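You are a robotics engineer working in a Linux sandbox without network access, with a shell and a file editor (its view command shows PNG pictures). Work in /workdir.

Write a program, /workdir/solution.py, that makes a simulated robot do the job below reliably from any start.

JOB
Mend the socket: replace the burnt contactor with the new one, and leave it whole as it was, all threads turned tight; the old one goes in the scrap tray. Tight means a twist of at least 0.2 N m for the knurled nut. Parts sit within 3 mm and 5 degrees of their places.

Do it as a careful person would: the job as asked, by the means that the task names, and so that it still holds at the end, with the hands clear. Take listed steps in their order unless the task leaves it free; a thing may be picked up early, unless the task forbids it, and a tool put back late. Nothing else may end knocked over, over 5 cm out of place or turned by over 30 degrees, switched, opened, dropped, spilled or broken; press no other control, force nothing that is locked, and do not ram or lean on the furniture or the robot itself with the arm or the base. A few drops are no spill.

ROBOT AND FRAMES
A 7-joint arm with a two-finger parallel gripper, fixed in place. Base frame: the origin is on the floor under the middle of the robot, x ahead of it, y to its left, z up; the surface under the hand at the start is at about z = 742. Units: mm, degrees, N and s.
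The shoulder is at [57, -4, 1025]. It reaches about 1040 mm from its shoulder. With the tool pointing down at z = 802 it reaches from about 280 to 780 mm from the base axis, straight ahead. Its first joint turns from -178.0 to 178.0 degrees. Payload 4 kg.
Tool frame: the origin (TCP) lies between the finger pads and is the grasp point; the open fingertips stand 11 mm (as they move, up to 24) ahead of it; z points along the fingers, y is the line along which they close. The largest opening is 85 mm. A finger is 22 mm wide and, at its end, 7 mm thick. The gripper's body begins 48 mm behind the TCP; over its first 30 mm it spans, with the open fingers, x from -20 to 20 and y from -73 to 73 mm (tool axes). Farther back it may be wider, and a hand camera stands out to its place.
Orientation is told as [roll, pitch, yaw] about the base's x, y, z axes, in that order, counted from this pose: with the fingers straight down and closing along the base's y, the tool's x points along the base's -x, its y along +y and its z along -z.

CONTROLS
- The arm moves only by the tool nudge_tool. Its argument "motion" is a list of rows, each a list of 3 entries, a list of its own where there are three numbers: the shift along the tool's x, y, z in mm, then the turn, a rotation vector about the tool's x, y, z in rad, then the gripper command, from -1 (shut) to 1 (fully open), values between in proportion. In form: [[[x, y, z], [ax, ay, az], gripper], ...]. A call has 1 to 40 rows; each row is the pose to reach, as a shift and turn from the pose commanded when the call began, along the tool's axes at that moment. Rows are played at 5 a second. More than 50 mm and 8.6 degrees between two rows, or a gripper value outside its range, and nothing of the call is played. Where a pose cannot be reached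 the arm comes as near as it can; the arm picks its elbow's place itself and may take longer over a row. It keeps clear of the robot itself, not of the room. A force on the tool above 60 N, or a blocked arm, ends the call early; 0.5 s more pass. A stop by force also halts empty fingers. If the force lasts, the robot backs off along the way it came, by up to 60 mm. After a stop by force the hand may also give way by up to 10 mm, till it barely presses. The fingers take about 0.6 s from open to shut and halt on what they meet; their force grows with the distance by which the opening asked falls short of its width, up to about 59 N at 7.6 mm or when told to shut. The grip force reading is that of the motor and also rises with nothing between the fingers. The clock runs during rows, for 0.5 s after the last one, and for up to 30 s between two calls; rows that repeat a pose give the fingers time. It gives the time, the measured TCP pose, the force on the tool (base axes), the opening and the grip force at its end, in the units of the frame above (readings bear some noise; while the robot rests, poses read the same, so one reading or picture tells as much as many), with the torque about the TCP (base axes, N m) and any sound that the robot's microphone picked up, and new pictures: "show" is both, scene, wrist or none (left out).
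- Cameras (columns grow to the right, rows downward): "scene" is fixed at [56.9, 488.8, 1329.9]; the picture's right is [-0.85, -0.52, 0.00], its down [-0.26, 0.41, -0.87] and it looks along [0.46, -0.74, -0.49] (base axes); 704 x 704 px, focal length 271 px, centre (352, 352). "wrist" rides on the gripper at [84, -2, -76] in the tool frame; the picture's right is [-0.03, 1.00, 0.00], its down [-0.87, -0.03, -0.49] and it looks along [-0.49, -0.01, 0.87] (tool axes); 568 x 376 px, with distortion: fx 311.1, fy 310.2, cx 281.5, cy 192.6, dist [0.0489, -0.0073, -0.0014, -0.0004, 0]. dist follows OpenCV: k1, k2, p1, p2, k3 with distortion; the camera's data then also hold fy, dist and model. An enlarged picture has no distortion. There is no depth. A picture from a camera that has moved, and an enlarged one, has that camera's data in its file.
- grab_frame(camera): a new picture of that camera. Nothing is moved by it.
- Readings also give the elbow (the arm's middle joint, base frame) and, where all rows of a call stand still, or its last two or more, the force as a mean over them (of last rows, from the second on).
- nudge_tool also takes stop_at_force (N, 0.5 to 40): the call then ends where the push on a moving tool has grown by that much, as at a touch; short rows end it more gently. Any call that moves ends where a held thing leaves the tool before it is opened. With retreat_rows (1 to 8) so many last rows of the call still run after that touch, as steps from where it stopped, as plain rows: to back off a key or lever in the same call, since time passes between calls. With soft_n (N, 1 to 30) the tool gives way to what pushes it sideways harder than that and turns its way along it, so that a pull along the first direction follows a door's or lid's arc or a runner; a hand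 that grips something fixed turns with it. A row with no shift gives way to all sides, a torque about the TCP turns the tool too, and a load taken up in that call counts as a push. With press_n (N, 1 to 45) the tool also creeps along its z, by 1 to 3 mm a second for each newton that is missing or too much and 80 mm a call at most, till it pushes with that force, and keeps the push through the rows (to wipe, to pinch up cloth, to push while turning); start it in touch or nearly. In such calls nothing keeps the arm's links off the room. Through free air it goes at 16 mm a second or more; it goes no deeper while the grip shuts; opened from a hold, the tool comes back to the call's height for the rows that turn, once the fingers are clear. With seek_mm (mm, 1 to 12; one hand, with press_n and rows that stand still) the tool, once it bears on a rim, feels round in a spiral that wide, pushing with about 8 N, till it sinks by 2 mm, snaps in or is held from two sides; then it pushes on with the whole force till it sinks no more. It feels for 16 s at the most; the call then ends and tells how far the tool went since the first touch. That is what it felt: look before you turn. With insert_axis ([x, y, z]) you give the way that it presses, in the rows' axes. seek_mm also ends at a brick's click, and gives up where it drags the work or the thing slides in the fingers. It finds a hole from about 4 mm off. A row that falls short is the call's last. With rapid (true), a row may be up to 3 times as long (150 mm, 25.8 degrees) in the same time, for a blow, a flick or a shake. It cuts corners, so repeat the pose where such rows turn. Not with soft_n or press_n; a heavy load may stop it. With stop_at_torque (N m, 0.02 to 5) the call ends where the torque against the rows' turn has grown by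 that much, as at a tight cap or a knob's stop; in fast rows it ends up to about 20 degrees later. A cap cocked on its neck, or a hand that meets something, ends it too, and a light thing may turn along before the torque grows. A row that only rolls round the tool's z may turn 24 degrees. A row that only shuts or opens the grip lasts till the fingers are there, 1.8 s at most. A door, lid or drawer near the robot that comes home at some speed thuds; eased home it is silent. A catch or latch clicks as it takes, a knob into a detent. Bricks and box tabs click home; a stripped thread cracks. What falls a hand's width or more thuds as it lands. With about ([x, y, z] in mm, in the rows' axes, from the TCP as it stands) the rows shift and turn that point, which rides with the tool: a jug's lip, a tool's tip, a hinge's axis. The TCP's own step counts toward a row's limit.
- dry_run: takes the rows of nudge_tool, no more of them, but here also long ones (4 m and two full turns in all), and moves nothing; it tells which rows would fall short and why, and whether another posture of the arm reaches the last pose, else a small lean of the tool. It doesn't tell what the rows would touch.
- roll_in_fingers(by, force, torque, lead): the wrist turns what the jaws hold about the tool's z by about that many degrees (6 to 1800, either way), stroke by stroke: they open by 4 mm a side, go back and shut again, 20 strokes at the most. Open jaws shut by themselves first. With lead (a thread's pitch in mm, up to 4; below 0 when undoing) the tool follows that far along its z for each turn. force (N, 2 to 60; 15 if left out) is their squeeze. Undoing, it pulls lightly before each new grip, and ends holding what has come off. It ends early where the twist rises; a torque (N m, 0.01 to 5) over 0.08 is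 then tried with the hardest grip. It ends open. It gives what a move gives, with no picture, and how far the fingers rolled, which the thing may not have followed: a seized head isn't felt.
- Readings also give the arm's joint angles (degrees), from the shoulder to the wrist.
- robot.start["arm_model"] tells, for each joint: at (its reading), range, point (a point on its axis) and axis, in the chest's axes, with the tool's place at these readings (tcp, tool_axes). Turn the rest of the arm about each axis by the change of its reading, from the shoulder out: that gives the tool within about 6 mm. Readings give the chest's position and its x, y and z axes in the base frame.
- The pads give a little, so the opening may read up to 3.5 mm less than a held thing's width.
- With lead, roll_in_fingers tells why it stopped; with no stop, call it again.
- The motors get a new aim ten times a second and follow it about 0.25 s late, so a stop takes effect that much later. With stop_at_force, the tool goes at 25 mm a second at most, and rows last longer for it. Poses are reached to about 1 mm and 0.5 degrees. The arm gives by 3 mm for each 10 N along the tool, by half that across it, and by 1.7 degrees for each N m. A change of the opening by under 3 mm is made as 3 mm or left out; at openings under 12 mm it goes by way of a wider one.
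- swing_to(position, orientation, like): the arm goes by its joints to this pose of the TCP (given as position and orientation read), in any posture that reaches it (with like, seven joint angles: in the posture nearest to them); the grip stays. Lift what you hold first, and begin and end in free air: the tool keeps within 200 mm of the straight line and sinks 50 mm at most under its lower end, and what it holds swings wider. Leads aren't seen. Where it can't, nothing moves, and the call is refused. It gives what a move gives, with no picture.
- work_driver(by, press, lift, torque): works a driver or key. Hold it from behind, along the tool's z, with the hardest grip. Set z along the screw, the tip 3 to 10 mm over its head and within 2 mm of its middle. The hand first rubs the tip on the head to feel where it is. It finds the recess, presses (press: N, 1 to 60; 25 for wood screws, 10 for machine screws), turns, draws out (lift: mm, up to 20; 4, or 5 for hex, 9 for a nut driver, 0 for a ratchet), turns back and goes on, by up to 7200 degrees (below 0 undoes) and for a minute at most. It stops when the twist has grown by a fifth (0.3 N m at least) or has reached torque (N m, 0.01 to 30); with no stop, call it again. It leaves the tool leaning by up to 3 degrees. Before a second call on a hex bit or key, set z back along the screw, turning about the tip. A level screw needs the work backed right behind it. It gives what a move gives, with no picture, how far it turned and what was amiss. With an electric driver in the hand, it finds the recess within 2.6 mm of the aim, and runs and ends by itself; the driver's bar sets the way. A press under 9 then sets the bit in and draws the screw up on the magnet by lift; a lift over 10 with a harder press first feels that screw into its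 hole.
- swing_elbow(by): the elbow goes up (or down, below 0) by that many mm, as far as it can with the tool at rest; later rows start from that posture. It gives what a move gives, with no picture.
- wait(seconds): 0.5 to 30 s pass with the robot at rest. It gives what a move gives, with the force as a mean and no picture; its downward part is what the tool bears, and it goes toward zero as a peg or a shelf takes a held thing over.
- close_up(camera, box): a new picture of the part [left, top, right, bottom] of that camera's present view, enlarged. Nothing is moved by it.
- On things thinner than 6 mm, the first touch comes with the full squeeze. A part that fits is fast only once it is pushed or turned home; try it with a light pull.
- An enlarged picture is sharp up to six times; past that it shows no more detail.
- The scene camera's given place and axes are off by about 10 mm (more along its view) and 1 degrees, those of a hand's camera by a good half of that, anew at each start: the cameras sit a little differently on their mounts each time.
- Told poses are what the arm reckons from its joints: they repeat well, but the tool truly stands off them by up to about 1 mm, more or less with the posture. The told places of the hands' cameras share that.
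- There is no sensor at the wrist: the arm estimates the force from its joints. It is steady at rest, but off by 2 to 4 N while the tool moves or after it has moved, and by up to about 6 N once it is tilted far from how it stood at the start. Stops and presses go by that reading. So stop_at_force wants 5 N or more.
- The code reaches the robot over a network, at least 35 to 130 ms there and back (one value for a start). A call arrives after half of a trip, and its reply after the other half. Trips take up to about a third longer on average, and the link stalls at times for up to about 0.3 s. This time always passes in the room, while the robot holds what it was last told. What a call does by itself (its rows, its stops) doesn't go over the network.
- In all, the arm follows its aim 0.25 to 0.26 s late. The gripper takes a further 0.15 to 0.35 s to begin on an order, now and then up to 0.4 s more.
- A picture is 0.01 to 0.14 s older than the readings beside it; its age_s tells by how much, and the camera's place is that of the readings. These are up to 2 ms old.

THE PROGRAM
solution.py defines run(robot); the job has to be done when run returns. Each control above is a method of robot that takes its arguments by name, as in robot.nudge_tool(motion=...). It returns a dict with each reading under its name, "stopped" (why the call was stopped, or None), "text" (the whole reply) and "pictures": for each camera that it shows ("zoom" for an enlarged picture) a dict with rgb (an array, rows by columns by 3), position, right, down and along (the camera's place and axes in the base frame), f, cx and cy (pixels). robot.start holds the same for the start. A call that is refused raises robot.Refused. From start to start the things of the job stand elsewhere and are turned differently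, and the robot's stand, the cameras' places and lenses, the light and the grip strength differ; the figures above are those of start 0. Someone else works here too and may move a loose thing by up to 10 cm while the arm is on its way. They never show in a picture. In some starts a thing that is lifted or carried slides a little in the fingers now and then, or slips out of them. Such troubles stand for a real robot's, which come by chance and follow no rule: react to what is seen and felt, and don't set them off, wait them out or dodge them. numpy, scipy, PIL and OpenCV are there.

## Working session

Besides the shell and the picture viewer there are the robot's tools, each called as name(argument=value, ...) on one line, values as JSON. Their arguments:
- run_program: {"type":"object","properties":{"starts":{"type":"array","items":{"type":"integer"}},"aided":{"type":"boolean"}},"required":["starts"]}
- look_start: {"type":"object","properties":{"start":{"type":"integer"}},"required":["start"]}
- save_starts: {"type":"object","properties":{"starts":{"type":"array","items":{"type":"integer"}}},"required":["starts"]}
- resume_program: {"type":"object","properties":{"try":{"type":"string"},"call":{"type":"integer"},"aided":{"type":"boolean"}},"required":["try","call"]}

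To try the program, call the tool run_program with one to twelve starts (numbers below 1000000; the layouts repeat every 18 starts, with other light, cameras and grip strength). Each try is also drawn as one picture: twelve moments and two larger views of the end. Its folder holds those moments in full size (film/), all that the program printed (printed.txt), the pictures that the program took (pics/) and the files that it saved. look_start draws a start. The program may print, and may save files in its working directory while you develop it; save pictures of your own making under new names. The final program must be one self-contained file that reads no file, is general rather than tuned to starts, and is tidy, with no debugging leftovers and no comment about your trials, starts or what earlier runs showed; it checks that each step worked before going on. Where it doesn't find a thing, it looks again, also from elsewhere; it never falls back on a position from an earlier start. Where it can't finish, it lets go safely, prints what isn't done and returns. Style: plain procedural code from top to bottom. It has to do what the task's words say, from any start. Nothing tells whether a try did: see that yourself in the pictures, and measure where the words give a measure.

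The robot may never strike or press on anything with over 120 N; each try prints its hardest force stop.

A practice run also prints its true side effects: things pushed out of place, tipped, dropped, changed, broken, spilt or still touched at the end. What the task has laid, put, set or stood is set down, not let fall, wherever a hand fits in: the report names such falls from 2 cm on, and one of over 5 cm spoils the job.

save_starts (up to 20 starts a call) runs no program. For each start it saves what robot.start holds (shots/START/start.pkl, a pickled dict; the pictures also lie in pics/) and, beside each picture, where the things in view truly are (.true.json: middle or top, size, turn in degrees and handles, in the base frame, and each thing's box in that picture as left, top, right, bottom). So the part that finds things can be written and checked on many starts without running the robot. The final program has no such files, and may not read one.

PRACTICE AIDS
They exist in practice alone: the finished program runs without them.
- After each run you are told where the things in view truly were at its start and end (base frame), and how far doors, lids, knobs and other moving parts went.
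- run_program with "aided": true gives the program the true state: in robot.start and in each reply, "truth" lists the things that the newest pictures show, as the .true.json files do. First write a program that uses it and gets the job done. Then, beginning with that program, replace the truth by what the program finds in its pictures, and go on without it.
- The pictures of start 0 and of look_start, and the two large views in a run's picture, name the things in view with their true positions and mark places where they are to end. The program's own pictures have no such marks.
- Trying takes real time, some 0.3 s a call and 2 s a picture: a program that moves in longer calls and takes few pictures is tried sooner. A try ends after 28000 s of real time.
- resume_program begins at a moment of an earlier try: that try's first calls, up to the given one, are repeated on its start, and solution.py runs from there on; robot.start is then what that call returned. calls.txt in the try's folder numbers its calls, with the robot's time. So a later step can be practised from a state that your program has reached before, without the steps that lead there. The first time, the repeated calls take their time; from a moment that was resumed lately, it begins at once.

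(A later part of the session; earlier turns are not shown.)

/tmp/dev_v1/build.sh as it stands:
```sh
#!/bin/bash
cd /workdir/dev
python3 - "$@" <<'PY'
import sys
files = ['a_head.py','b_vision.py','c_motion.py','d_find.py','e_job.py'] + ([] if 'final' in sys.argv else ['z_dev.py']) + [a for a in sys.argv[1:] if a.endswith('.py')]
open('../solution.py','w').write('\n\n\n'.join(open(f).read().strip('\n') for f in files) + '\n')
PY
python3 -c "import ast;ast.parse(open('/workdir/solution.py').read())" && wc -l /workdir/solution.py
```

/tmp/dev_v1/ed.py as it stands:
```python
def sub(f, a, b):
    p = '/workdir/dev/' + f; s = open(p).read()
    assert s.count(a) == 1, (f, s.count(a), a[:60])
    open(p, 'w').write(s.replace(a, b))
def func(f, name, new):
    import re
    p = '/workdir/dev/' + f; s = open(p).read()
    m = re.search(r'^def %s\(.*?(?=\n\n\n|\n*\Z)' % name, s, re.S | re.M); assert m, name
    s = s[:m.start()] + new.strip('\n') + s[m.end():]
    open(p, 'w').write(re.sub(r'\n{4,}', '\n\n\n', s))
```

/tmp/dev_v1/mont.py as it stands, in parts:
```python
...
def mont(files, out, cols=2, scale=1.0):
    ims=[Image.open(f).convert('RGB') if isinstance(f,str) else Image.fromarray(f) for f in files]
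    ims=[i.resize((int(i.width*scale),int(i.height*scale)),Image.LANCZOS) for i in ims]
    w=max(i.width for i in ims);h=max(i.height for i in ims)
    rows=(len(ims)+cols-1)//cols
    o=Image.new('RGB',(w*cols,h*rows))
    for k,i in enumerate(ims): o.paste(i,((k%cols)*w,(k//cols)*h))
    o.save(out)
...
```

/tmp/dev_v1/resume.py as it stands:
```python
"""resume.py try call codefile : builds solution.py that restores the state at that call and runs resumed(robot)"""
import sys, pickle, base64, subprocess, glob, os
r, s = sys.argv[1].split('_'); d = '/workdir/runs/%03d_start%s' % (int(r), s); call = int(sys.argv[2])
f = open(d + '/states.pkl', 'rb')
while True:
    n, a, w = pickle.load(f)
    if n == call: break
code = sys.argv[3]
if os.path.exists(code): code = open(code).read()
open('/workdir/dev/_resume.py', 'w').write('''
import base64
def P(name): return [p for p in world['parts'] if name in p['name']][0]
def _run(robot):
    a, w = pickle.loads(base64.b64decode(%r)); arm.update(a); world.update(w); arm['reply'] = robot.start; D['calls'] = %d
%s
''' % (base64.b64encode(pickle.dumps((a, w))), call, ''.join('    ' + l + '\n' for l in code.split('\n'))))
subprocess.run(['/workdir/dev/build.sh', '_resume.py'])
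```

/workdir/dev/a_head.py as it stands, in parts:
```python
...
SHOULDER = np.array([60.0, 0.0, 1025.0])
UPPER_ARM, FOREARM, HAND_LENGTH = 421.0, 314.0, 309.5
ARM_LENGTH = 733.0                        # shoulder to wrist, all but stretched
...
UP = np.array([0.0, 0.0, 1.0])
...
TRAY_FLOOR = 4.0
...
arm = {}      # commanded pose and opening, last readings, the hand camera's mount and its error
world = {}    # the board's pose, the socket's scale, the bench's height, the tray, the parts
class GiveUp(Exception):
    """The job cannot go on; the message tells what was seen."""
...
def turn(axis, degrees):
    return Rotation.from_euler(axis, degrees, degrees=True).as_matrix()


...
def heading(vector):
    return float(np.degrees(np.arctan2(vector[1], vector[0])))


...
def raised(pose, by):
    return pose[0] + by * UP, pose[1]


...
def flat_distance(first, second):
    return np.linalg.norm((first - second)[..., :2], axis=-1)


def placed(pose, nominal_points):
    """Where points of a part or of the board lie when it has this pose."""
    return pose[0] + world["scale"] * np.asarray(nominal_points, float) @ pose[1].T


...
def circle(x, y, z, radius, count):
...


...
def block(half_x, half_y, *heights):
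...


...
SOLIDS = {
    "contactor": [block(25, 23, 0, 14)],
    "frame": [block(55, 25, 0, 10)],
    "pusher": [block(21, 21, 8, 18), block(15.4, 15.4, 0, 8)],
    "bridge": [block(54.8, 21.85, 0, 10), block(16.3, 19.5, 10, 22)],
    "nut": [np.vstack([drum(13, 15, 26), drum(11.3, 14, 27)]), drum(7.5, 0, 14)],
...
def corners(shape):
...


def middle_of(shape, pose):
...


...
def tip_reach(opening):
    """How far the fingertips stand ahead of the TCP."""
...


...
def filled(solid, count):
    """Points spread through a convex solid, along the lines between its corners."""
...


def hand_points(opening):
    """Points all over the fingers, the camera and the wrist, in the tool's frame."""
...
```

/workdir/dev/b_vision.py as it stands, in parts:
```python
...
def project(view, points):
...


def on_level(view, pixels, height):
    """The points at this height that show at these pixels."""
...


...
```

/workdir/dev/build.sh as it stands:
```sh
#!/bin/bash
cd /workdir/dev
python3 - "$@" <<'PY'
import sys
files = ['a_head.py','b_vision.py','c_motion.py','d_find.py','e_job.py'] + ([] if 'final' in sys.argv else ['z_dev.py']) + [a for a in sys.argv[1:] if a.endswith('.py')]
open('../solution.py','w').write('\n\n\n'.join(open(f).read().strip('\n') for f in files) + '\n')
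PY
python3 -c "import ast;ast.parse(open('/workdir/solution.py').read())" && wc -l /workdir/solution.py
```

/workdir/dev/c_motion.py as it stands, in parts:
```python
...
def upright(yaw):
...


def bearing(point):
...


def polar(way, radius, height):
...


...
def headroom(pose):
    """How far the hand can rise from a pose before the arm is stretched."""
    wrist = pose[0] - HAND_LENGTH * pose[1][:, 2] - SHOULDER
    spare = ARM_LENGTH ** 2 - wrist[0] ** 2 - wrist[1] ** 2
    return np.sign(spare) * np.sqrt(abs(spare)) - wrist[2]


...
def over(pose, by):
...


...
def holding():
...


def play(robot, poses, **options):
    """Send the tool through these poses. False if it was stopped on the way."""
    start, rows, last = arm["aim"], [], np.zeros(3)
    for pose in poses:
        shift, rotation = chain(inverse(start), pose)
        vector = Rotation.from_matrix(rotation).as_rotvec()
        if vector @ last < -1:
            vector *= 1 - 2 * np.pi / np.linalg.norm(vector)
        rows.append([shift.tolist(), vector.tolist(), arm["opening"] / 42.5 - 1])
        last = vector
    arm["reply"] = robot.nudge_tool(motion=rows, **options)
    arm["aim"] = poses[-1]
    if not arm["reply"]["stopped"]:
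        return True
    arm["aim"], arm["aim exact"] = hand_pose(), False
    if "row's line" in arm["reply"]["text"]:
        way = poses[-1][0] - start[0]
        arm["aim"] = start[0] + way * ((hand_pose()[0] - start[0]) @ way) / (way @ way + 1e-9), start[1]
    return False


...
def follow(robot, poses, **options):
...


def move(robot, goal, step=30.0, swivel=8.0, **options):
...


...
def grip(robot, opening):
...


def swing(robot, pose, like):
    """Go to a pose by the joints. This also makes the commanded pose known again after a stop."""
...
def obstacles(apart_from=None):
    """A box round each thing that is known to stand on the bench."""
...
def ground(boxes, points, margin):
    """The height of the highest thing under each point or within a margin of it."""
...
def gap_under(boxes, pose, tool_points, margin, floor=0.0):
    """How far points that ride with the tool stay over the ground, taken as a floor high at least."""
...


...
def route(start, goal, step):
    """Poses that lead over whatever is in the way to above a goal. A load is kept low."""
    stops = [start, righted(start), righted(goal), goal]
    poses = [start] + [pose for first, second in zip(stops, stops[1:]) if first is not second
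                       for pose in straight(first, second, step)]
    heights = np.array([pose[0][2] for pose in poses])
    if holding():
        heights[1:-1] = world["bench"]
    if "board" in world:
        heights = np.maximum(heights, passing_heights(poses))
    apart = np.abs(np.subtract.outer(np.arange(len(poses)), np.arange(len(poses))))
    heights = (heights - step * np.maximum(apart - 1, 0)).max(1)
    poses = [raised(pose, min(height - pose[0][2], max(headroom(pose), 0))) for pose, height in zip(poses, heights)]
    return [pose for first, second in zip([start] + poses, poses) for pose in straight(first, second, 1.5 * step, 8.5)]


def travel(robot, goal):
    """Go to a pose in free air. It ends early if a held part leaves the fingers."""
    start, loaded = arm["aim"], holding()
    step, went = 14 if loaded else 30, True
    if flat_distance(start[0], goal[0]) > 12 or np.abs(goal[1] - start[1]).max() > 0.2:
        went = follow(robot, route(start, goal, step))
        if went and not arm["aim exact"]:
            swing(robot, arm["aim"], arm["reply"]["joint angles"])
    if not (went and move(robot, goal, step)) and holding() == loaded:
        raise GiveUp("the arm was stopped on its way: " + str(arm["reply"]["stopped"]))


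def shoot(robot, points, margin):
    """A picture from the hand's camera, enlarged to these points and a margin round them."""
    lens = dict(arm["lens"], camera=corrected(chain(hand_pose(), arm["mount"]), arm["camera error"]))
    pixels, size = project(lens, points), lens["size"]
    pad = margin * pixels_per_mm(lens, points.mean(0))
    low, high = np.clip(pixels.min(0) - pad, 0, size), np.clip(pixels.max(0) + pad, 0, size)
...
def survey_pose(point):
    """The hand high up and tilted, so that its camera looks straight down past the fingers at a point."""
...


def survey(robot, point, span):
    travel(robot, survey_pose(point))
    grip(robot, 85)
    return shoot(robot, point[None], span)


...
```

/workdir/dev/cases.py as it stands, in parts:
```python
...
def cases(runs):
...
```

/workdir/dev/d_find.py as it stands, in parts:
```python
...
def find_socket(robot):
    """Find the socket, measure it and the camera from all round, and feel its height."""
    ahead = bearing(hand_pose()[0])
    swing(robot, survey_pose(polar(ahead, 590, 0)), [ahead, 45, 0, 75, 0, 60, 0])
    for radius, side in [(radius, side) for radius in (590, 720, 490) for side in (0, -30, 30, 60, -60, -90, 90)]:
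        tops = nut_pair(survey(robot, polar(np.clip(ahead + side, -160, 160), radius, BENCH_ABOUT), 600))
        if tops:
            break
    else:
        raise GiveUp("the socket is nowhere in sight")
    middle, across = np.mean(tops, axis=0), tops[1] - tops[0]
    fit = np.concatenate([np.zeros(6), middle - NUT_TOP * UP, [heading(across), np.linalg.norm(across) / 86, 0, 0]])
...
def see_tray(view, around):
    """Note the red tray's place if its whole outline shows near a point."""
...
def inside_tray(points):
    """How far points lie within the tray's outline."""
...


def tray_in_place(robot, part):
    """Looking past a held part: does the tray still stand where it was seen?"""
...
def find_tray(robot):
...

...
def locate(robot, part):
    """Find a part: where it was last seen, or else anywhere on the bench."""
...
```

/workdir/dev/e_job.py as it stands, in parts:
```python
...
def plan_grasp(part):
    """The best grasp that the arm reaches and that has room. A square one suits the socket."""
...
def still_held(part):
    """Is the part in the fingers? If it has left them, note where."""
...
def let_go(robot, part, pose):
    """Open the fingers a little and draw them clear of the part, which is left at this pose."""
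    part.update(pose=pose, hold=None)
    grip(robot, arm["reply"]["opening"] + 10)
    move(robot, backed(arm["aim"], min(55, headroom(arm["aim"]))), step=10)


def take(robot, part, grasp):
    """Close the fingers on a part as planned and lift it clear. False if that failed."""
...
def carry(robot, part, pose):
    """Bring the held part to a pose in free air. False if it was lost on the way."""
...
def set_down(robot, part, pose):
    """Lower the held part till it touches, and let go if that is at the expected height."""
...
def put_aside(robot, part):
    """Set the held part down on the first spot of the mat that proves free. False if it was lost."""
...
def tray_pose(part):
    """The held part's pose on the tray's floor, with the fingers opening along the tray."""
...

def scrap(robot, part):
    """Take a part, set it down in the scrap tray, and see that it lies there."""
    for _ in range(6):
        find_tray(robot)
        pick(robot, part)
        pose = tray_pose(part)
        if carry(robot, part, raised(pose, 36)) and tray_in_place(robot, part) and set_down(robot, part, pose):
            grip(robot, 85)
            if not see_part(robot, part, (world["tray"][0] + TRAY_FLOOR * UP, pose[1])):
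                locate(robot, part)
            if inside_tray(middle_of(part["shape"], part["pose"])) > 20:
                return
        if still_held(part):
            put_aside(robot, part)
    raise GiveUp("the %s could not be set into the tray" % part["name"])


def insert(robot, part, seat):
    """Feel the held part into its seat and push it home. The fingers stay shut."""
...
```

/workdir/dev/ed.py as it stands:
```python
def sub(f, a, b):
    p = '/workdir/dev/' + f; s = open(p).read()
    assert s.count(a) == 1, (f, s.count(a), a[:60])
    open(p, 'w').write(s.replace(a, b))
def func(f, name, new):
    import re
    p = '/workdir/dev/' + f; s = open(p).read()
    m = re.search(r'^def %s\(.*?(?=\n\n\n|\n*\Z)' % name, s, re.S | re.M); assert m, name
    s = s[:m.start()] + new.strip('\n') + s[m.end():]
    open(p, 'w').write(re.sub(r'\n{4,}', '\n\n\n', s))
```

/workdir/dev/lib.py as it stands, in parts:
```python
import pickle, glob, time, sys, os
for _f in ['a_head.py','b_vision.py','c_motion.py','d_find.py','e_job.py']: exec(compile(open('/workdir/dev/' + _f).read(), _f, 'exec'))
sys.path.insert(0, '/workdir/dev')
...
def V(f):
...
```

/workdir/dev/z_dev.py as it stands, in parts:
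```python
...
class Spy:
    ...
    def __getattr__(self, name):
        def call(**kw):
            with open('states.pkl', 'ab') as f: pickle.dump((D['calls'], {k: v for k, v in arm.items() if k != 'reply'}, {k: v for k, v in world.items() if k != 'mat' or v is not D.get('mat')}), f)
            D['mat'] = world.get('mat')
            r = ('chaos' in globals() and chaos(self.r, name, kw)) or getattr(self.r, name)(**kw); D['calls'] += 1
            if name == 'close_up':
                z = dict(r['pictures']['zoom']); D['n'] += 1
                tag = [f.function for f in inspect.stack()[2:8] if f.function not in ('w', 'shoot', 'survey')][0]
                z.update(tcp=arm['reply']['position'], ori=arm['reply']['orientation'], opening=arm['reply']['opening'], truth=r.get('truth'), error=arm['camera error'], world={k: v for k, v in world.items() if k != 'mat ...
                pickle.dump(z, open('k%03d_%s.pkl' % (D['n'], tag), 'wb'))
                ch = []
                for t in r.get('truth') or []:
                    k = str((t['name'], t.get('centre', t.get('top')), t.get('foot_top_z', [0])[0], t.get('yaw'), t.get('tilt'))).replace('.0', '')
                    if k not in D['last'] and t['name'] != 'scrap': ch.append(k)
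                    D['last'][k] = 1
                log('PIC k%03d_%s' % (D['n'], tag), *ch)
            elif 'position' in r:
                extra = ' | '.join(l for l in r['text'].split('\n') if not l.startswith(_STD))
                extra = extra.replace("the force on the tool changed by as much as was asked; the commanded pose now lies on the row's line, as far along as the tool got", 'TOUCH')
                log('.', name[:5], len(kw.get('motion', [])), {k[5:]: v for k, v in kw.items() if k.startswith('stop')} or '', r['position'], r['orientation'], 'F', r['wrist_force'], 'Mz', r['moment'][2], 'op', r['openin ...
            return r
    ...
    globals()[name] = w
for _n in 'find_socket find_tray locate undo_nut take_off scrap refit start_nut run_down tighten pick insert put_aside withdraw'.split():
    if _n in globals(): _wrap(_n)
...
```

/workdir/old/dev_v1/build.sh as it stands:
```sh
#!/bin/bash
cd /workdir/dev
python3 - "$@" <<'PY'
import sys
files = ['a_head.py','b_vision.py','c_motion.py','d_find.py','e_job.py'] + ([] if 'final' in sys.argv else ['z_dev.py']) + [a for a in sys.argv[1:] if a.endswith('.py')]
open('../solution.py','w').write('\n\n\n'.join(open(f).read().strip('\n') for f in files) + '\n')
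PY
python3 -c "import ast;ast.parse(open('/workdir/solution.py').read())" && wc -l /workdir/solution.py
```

```bash
cd /workdir; grep -B7 -A6 "out of reach" runs/016_start15/log.txt | sed -E 's/ +/ /g' | cut -c1-290; dev/L 16_2 10 30 | cut -c1-150 | head -8
```

```text
1117.0 #598 PIC k114_see_hold ('knurled nut', [480, 119, 784], 766, -156, 90)
1117.0 #598 < see_hold True hold=<[-9.7 -0.3 6.2] [ 0.2 30.1 0. ]> 
1117.0 #599 . nudge 1 [485.0, 106.5, 788.3] [0.5, 59.9, -65.5] F [-0.7, -2.6, 3.0] Mz 0.04 op 26.0 48.6 J3,7 [-139, 171] 
1118.7 #600 . nudge 5 {'at_force': 8} [485.0, 107.2, 763.9] [0.5, 59.9, -65.5] F [-0.1, -2.1, 3.0] Mz 0.07 op 26.0 48.6 J3,7 [-139, 172] 
1120.3 #601 . nudge 7 {'at_force': 6} [485.1, 107.2, 761.1] [0.5, 60.0, -65.5] F [1.1, -1.0, 4.5] Mz 0.34 op 26.0 48.4 J3,7 [-139, 172] stopped in row 5: TOUCH
1122.0 #601 < height_over 1.03 hold=<[-9.7 -0.3 6.2] [ 0.2 30.1 0. ]> 
1122.0 #602 . nudge 1 [485.0, 107.2, 761.1] [0.5, 60.0, -65.5] F [1.1, -1.1, 4.2] Mz 0.35 op 36.3 0.1 J3,7 [-139, 172] 
1123.2 #603 . nudge 6 [501.1, 69.5, 785.0] [0.5, 59.9, -65.5] F [-0.2, -0.5, 3.8] Mz 0.17 op 36.3 0.1 J3,7 [-128, 173] out of reach, approached as far as the arm can: row 6 (row 6: joint 1, 6 at its end (1 is at the shoulder); short by 8.0 mm and 0.0 degrees)
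1125.0 #603 < set_down True pose=<[484.5 107. 748.5] [-65.9 -90. 0. ]> height=6.14 
1125.0 #603 < put_aside True pose=<[484.5 107. 748.5] [-65.9 -90. 0. ]> height=6.14 
1125.0 #603 > locate right nut
1125.0 #604 . nudge 22 [485.5, 124.7, 913.4] [0.3, 0.3, -164.1] F [0.5, 0.6, -0.1] Mz 0.1 op 36.3 0.1 J3,7 [-82, 56] 
1130.1 #605 . swing 0 [488.8, 116.7, 916.9] [0.1, -0.2, -164.0] F [0.3, -0.4, 0.0] Mz 0.05 op 36.3 0.1 J3,7 [-84, 56] 
1131.0 #606 . nudge 1 [488.8, 116.9, 916.7] [0.1, -0.2, -164.0] F [0.4, -0.7, 0.2] Mz 0.04 op 36.3 0.0 J3,7 [-84, 56] 
10.7 #5 . nudge 1 [519.4,277.4,1007.2] [-0.1,-0.1,-148.9] F [0.2,0.9,-1.0] Mz -0.02 op 85.0 0.0 J3,7 [-24,-10]
11.4 #6 PIC k002_find_socket ('scrap tray',[688,89,754],740,-75,0) ('leaflet',[895,301,863],740,-88,0)
11.4 #7 . nudge 17 [580.1,314.1,946.2] [0.2,-0.1,91.0] F [-0.8,1.0,-0.5] Mz -0.04 op 85.0 0.1 J3,7 [3,-118]
15.4 #8 . nudge 1 [579.8,313.8,941.4] [0.2,-0.1,91.2] F [0.2,1.2,-1.4] Mz 0.04 op 85.0 0.1 J3,7 [3,-118]
16.1 #9 PIC k003_find_socket
16.1 #10 . nudge 13 [579.8,313.4,942.1] [0.0,0.0,-178.8] F [-1.2,0.7,-1.3] Mz -0.04 op 85.0 0.1 J3,7 [-16,-37]
19.4 #11 . nudge 1 [579.9,313.5,942.6] [0.0,0.1,-178.9] F [-1.1,0.7,-1.2] Mz -0.07 op 85.0 0.1 J3,7 [-16,-37]
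20.2 #12 PIC k004_find_socket
```

```bash
cd /workdir/dev; cat > /tmp/e.py <<'EOF'
import sys; sys.path.insert(0, '/workdir/dev')
from ed import *
sub('c_motion.py', '''    """Send the tool through these poses. False if it was stopped on the way."""''', '''    """Send the tool through these poses. False if it was stopped on the way or fell short."""''')
sub('c_motion.py', '''    if not arm["reply"]["stopped"]:
        return True''', '''    if not arm["reply"]["stopped"] and "out of reach" not in arm["reply"]["text"]:
        return True''')
func('c_motion.py', 'headroom', '''
def wrist_of(pose):
    """The way from the shoulder to the wrist."""
    return pose[0] - HAND_LENGTH * pose[1][:, 2] - SHOULDER


def headroom(pose):
    """How far the hand can rise from a pose before the arm is stretched."""
    wrist = wrist_of(pose)
    spare = ARM_LENGTH ** 2 - wrist[0] ** 2 - wrist[1] ** 2
    return np.sign(spare) * np.sqrt(abs(spare)) - wrist[2]


def drawn_in(pose):
    """A pose brought toward the robot, if need be, till the arm is long enough for it."""
    wrist = wrist_of(pose)
    excess = np.hypot(*wrist[:2]) - np.sqrt(ARM_LENGTH ** 2 - wrist[2] ** 2)
    return pose[0] - turn("z", heading(wrist)) @ [max(excess, 0), 0, 0], pose[1]
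''')
sub('c_motion.py', '''    wrist = pose[0] - HAND_LENGTH * pose[1][:, 2] - SHOULDER
    span =''', '''    wrist = wrist_of(pose)
    span =''')
sub('c_motion.py', '''    poses = [start] + [pose for first''', '''    poses = [start] + [drawn_in(pose) for first''')
func('c_motion.py', 'travel', '''
def travel(robot, goal):
    """Go to a pose in free air, if need be by way of a fresh posture. It ends early if a load is lost."""
    loaded = holding()
    step = 14 if loaded else 30
    for _ in range(2):
        start, went = arm["aim"], True
        if flat_distance(start[0], goal[0]) > 12 or np.abs(goal[1] - start[1]).max() > 0.2:
            went = follow(robot, route(start, goal, step))
            if went and not arm["aim exact"]:
                swing(robot, arm["aim"], arm["reply"]["joint angles"])
        if (went and move(robot, goal, step)) or holding() != loaded:
            return
        move(robot, over(arm["aim"], 100), step)
        raise_elbow(robot, goal[0])
    raise GiveUp("the arm did not get to %s" % goal[0].round())
''')
sub('c_motion.py', '''def survey(robot''', '''def raise_elbow(robot, point):
    """Take the posture with the elbow up and the wrist midway in its range, high over a point."""
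    swing(robot, survey_pose(point), [bearing(point), 45, 0, 75, 0, 60, 0])


def survey(robot''')
sub('d_find.py', '''    swing(robot, survey_pose(polar(ahead, 590, 0)), [ahead, 45, 0, 75, 0, 60, 0])''', '''    raise_elbow(robot, polar(ahead, 590, 0))''')
func('e_job.py', 'pick', '''
def drag_clear(robot, part):
    """Press the shut fingers on a part that has no room beside it and draw it toward the open."""
    boxes, middle = obstacles(part), middle_of(part["shape"], part["pose"])
    body = filled(placed(part["pose"], SOLIDS[part["shape"]][0]), 9)
    shift = min((turn("z", way) @ [35, 0, 0] for way in range(0, 360, 20)),
                key=lambda shift: sum(ground(boxes, body + share * shift, margin).sum()
                                      for share, margin in product((0.3, 0.6, 1), (0, 8, 20))))
    touch = max(((middle + (tip_reach(0) - 3) * UP, upright(bearing(middle) + wrist)) for wrist in range(90, 271, 15)),
                key=lambda pose: sum(gap_under(boxes, pose, hand_points(0), margin) for margin in (2, 10, 20)))
    grip(robot, 0)
    travel(robot, over(touch, body[:, 2].max() - middle[2] + 25))
    move(robot, raised(touch, -6), step=2.5, stop_at_force=8)
    move(robot, (arm["aim"][0] + shift - UP, touch[1]), step=4, stop_at_force=20)
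    move(robot, over(arm["aim"], 50), step=10)
    part["pose"] = part["pose"][0] + shift, part["pose"][1]


def try_pick(robot, part):
    """Take a part squarely if it lies well. If not, get it to lie better and give False."""
    grasp = plan_grasp(part)
    if not grasp or len(part["failed grasps"]) > 3:
        part["failed grasps"].clear()
        drag_clear(robot, part)
    elif take(robot, part, grasp) and not grasp["square"]:
        put_aside(robot, part)
    return still_held(part)


def pick(robot, part):
    """Find a part and take it squarely."""
    for _ in range(12):
        locate(robot, part)
        if try_pick(robot, part):
            return
    raise GiveUp("the %s could not be taken" % part["name"])
''')
func('e_job.py', 'scrap', '''
def scrap(robot, part):
    """Take a part, set it down in the scrap tray, and see that it lies there."""
    for _ in range(16):
        find_tray(robot)
        locate(robot, part)
        if inside_tray(placed(part["pose"], corners(part["shape"]))).min() > 0:
            return
        if try_pick(robot, part):
            pose = tray_pose(part)
            if carry(robot, part, raised(pose, 36)) and tray_in_place(robot, part) and set_down(robot, part, pose):
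                part["pose"] = world["tray"][0] + TRAY_FLOOR * UP, turn("z", heading(pose[1][:, 0]))
            elif still_held(part):
                put_aside(robot, part)
    raise GiveUp("the %s could not be set into the tray" % part["name"])
''')
sub('z_dev.py', "for j in (2, 6)], extra)", "for j in (2, 6)], 'LOWELBOW %s' % r['elbow'] if r['elbow'][2] < 1000 else '', extra)")
sub('S', "'fell short' in x", "'out of reach' in x")
sub('S', "        elif 'Traceback'", "        elif x.startswith('> drag'): out.append(t + ':DRAG')\n        elif 'Traceback'")
sub('z_dev.py', "put_aside withdraw'", "put_aside drag_clear withdraw'")
EOF
python3 /tmp/e.py; ./L 16_12 735 750 | tail -8 | cut -c1-120; ./L 16_3 714 715 | cut -c1-100
```

```text
739.5 #380 PIC k065_views_round
739.5 #380 < any_pose (<[513.8 407. 736.5] [-0.2 0 88.5]>,0.97) pose=None cpu 5
739.5 #380 < locate pose=<[513.8 407. 736.5] [-0.2 0 88.5]>
739.5 #380 < plan_grasp pose=<[513.8 407. 736.5] [-0.2 0 88.5]> cpu 2
739.5 #380 > withdraw
739.5 #381 . nudge 3 [475.1,429.6,971.3] [-0.1,0.0,-17.9] F [2.1,1.2,-1.1] Mz -0.16 op 85.2 0.1 J3,7 [-66,90]
747.6 #381 < withdraw
747.6 #381 END
714.0 #362 . nudge 1 [710.1,114.9,927.9] [0.2,0.0,-51.0] F [-1.4,0.7,1.9] Mz -0.15 op 85.2 0.0 J3,7 
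714.7 #363 PIC k065_views_round
714.7 #363 < any_pose (<[736.4 95.5 754.5] T[0.2 -0.1 -129.7]>,0.92) pose=None cpu 3
714.7 #363 < locate pose=<[736.4 95.5 754.5] T[0.2 -0.1 -129.7]>
714.7 #363 < plan_grasp cost 1320 sq False op 56 <[736.7 95.9 768.9] T[-0.2 -29.9 50.4]> pose=<[736.
714.7 #364 . nudge 1 [710.1,114.9,927.9] [0.2,0.0,-51.1] F [-1.4,0.7,1.9] Mz -0.15 op 55.9 0.0 J3,7 
```

```bash
cd /workdir/dev; python3 resume.py 16_12 380 "p = P('frame')
try_pick(robot, p)
pick(robot, p)
put_aside(robot, p)
for n in ('pusher', 'bridge', 'left'):
    p = P(n); drag_clear(robot, p); locate(robot, p)"
```

```text
1711 /workdir/solution.py
```

resume_program(try="016_start12", call=380, aided=true)

```text
start 12: the program ran to its end; ended at 893 s after 77 calls; force stops 0; side effects: none; picture: runs/017_start12/film.png
truly, at the start (base frame, mm): contactor middle [586.0, 155.0, 751.0], turned 4.0 degrees; guide frame middle [619.0, 341.0, 779.0], turned -94.0 degrees; pusher block middle [619.0, 341.0, 786.0], turned -94.0 degrees; finned bridge middle [619.0, 341.0, 806.0], turned -94.0 degrees; knurled nut middle [623.0, 384.0, 819.0], turned -94.0 degrees; knurled nut middle [616.0, 299.0, 819.0], turned -94.0 degrees; burnt contactor middle [619.0, 341.0, 767.0], turned -94.0 degrees; scrap top [703.0, 107.0, 742.0], turned -81.0 degrees
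truly, at the end (base frame, mm): contactor middle [586.0, 155.0, 751.0], turned 4.0 degrees; guide frame middle [350.0, 365.0, 743.0], turned -95.0 degrees; pusher block middle [419.0, 196.0, 747.0], turned -94.0 degrees; finned bridge middle [449.0, 509.0, 749.0], turned -95.0 degrees; knurled nut middle [476.0, 397.0, 751.0], turned 64.0 degrees; knurled nut middle [437.0, 294.0, 751.0], turned -6.0 degrees; burnt contactor middle [619.0, 341.0, 767.0], turned -94.0 degrees; scrap tray middle [703.0, 107.0, 753.0], turned -81.0 degrees; leaflet middle [917.0, 421.0, 881.0], turned -96.0 degrees
```

```bash
cd /workdir/dev; ./S 17; ./C 17_12 0 1000 | grep -A12 "> drag" | grep -E "drag|\{" | cut -c1-130; ./C 17_12 0 1000 'see_part|LOWEL'
```

```text
12 : 740:!plan 740:DRAG 784:DRAG 805:DRAG 826:!see_part 0°q.97 1°q.94 864:DRAG OK
739.5 > drag_clear guide frame
750.0  15 {8} [513.3,406.8,761.3] [0.1,0.0,177.0] F [1.4,0.0,1.7] op 0.0 63.0 row 15: TOUCH
753.8  9 {20} [486.9,384.8,761.2] [0.0,0.1,177.0] F [3.3,2.5,1.3] op 0.0 62.9
757.6 < drag_clear pose=<[487. 384.5 736.5] [-0.2 0 88.5]>
783.5 > drag_clear pusher block
791.1  16 {8} [395.2,195.5,780.6] [-0.2,0.2,120.1] F [1.5,-0.6,-2.5] op 0.0 58.2 row 11: TOUCH
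793.9  9 {20} [430.4,195.0,780.2] [-0.2,0.1,120.2] F [1.1,0.2,4.0] op 0.0 68.5
797.8 < drag_clear pose=<[430.4 195.1 737.3] [0. 0 -94.6]>
805.2 > drag_clear finned bridge
813.2  13 {8} [448.8,509.3,783.2] [0.1,0.0,142.7] F [1.7,-1.8,-0.9] op 0.0 65.2 row 8: TOUCH
815.3  9 {20} [484.0,509.4,781.5] [0.2,0.0,142.6] F [0.4,2.1,-2.2] op 0.0 63.1
819.2 < drag_clear pose=<[483.5 509.5 737.3] [0 0 -94.9]>
863.8 > drag_clear left nut
878.2  18 {8} [451.2,398.8,788.3] [0.0,-0.1,135.7] F [0.4,1.4,-1.1] op 0.0 68.6 row 13: TOUCH
881.3  9 {20} [486.3,397.4,788.1] [0.0,-0.2,135.6] F [0.4,0.9,1.9] op 0.0 68.7
885.2 < drag_clear pose=<[486.3 398. 737.3] [0 0 -94.7]> height=7.00
763.9 PIC k001_see_part ('contactor',[586,155,751],744,4,0) ('guide frame',[492,388,743],738,-92,0) ('pusher block',[395,197,747],738,-94,0) ('finned bridge',[449,50
763.9 < see_part True pose=<[491.8 387.8 736.5] [0. 0 87.3]>
805.2 PIC k004_see_part ('guide frame',[350,365,743],738,-95,0) ('pusher block',[419,196,747],738,-94,0)
805.2 < see_part True pose=<[419.2 196.2 737.2] [0. 0 -94.1]>
826.4 PIC k005_see_part
826.4 < see_part False pose=<[483.5 509.5 737.3] [0 0 -94.9]>
892.7 PIC k012_see_part ('knurled nut',[476,397,751],738,64,0)
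892.7 < see_part True pose=<[476. 397.6 737.3] [0 0 -94.2]> height=7.00
```

```bash
cd /workdir/dev; cat > /tmp/e.py <<'EOF'
import sys; sys.path.insert(0, '/workdir/dev')
from ed import *
sub('e_job.py', '''    move(robot, raised(touch, -6), step=2.5, stop_at_force=8)
    move(robot, (arm["aim"][0] + shift - UP, touch[1]), step=4, stop_at_force=20)
''', '''    if not move(robot, touch, step=2.5, stop_at_force=8):
        move(robot, raised(arm["aim"], -2.5))
    move(robot, (arm["aim"][0] + shift, touch[1]), step=4, stop_at_force=20)
''')
sub('e_job.py', '(tip_reach(0) - 3)', '(tip_reach(0) - 1)')
EOF
python3 /tmp/e.py; python3 resume.py 16_3 363 "p = P('burnt'); p['pose'] = (np.array([736.4, 95.5, 754.5]), turn('z', -129.7) @ TOOL_DOWN)
scrap(robot, p)
for n in ('bridge', 'new', 'frame'):
    p = P(n); drag_clear(robot, p); locate(robot, p)"
```

```text
1710 /workdir/solution.py
```

resume_program(try="016_start3", call=363, aided=true)

```text
start 3: the program ran to its end; ended at 846 s after 71 calls; force stops 0; side effects: none; picture: runs/018_start3/film.png
truly, at the start (base frame, mm): contactor middle [511.0, 208.0, 749.0], turned -80.0 degrees; guide frame middle [671.0, 256.0, 782.0], turned -95.0 degrees; pusher block middle [671.0, 256.0, 789.0], turned -95.0 degrees; finned bridge middle [671.0, 256.0, 808.0], turned -95.0 degrees; knurled nut middle [674.0, 297.0, 822.0], turned 7.0 degrees; knurled nut middle [667.0, 214.0, 820.0], turned -95.0 degrees; burnt contactor middle [671.0, 256.0, 770.0], turned -95.0 degrees; scrap top [732.0, 18.0, 746.0], turned -104.0 degrees
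truly, at the end (base frame, mm): contactor middle [541.0, 219.0, 749.0], turned -80.0 degrees; guide frame middle [442.0, 474.0, 747.0], turned -98.0 degrees; pusher block middle [397.0, 144.0, 751.0], turned 175.0 degrees; finned bridge middle [442.0, 308.0, 753.0], turned -95.0 degrees; knurled nut middle [511.0, 325.0, 755.0], turned -84.0 degrees; knurled nut middle [509.0, 431.0, 755.0], turned 77.0 degrees
```

```bash
cd /workdir/dev; ./S 18; ./C 18_3 0 800 | cut -c1-200 | head -40
```

```text
3 : 0°q.96 779:DRAG 803:DRAG 826:DRAG OK
715.9 > scrap burnt contactor
715.9 > find_tray
715.9  21 [638.8,-0.3,1092.2] [-0.4,30.2,179.7] F [0.7,1.1,-0.2] op 55.9 0.2
721.1  1 [639.3,-0.3,1092.0] [-0.3,30.1,179.8] F [1.1,0.4,-0.4] op 55.9 0.0
721.9  1 [639.3,-0.3,1092.0] [-0.3,30.1,179.8] F [1.1,0.4,-0.4] op 85.2 0.2
723.0 PIC k001_find_tray ('contactor',[511,208,749],742,-80,0) ('guide frame',[414,468,747],742,-95,0) ('pusher block',[397,144,751],742,175,0) ('finned bridge',[415
723.0 < see_tray True
723.0 < find_tray
723.0 > locate burnt contactor
723.0  9 [723.0,96.7,931.8] [-0.1,0.0,-171.9] F [-1.4,-1.4,1.4] op 85.2 0.1
725.4  1 [723.0,97.2,909.5] [-0.2,0.2,-171.8] F [-0.3,-1.0,-0.3] op 85.2 0.5
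726.2 PIC k002_views_round
726.2  17 [725.7,78.7,908.6] [-0.2,0.1,68.1] F [-0.6,-1.7,1.3] op 85.2 0.0
730.2  1 [725.6,78.8,909.2] [-0.2,0.0,68.3] F [-0.6,-1.7,1.3] op 85.2 0.0
730.9 PIC k003_views_round
730.9  31 [721.6,105.7,909.0] [-0.2,0.0,-51.9] F [-1.0,0.8,0.3] op 85.2 0.1
738.0  1 [721.6,105.7,909.4] [-0.2,0.0,-52.0] F [-0.7,0.9,0.3] op 85.2 0.0
738.7 PIC k004_views_round
738.7 < any_pose (<[722.9 100.8 740.7] [-0.1 -0.2 98.1]>,0.96) pose=<[736.4 95.5 754.5] T[0. 0 -129.7]> cpu 3
738.7 < locate pose=<[722.9 100.8 740.7] [-0.1 -0.2 98.1]>
738.7 < plan_grasp cost -109 sq True op 56 <[722.9 100.7 765.8] T[0.1 0.2 -81.9]> pose=<[722.9 100.8 740.7] [-0.1 -0.2 98.1]>
738.7  1 [721.6,105.7,909.3] [-0.2,0.0,-52.0] F [-0.7,0.9,0.3] op 55.9 0.2
743.0  5 [722.8,101.0,842.6] [0.0,0.3,-81.9] F [-1.4,-1.2,0.9] op 55.9 0.2
744.5  1 [723.5,101.0,821.7] [0.1,0.3,-81.8] F [0.7,0.6,1.6] op 55.9 0.1
745.3  12 {9} [722.9,100.5,765.5] [0.0,0.3,-81.8] F [0.4,1.2,0.8] op 55.9 0.1
748.2  1 [722.8,100.3,765.7] [0.1,0.3,-81.8] F [0.1,1.2,1.2] op 44.0 56.4
749.4 PIC k005_see_hold
749.4 < best_pose (<[723. 100.4 740.7] [0.1 0.2 -81.8]>,0.94)
749.4 < see_hold True hold=<[-0.1 0.2 25. ] T[0. -0.1 0 ]>
749.4  10 [723.0,100.6,804.4] [0.0,0.3,-81.8] F [-1.7,0.4,1.4] op 44.0 56.5
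752.0 < take True hold=<[-0.1 0.2 25. ] T[0. -0.1 0 ]>
752.0  10 [730.3,4.0,816.4] [-0.1,0.1,-14.9] F [-0.2,-0.4,0.0] op 44.0 56.5
755.2  1 [730.0,3.9,815.5] [-0.1,0.1,-14.9] F [-0.6,-0.7,0.1] op 44.0 56.8
755.9 PIC k006_see_hold ('burnt contactor',[730,4,799],792,-15,0)
755.9 < see_hold True hold=<[0.1 0.1 25. ] T[0. -0.2 0 ]>
755.9  1 [729.4,3.4,807.0] [-0.1,0.1,-14.9] F [-0.4,-1.3,0.6] op 44.0 56.0
756.8 PIC k007_tray_in_place ('burnt contactor',[729,4,791],784,-15,0)
756.8 < tray_in_place True hold=<[0.1 0.1 25. ] T[0. -0.2 0 ]>
756.8  7 {8} [730.0,4.2,775.5] [-0.1,0.1,-14.9] F [-0.5,0.2,-1.5] op 44.0 57.1
758.9  7 {6} [729.9,3.9,769.5] [0.0,0.2,-14.9] F [-1.8,0.4,0.0] op 44.0 56.2 row 7: TOUCH
```

```bash
cd /workdir/dev; cat > t13.py <<'EOF'
exec(open('/workdir/dev/cases.py').read())
ims = []
for f in sorted(glob.glob('/workdir/runs/01[268]*/k*_find_tray.pkl')):
    v = V(f); t = [t for t in v['truth'] if t['name'] == 'scrap']
    place = on_level(v, [284, 188], world['bench'])[0]
    ok = see_tray(v, place)
    d = (world['tray'][0] - t[0]['top'])[:2] if ok and t else None
    if d is None or np.abs(d).max() > 3 or '018' in f:
        print(f[14:], ok, d, world.get('tray half size'), ok and world['tray'][0]); im = v['rgb'].copy()
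        if ok:
            for p in project(v, world['tray'][0] + block(*world['tray half size'], 0, 29) @ world['tray'][1].T): cv2.circle(im, tuple(p.astype(int).tolist()), 2, (0,255,0), -1)
        ims.append(im)
mont(ims[-3:], '/tmp/m.png', 3, 0.8)
EOF
python3 t13.py
```

```text
016_start3/k061_find_tray.pkl True None [62.02 49.29] [729.15  -0.09 742.68]
018_start3/k001_find_tray.pkl True [-0.54  0.49] [62.19 49.19] [729.46   4.49 742.68]
018_start3/k008_find_tray.pkl True [-0.43 -0.35] [61.51 49.11] [729.57   3.65 742.68]
```

View /tmp/m.png

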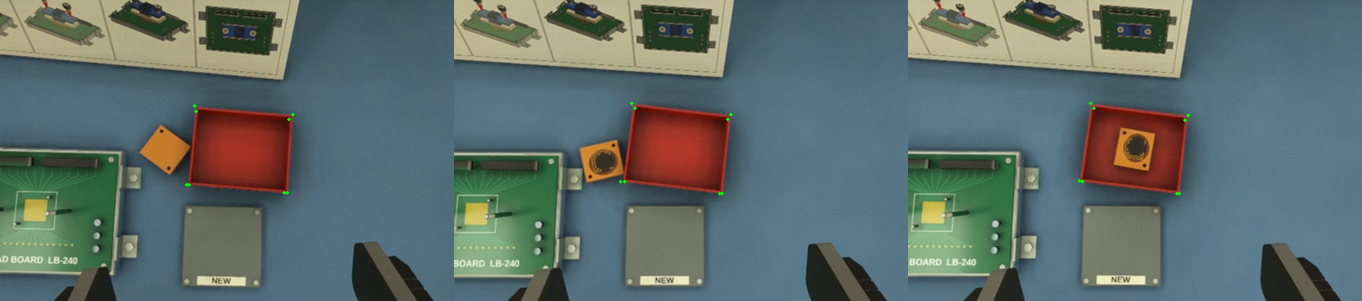

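```bash
cd /workdir/dev; ./build.sh
```

```text
1700 /workdir/solution.py
```

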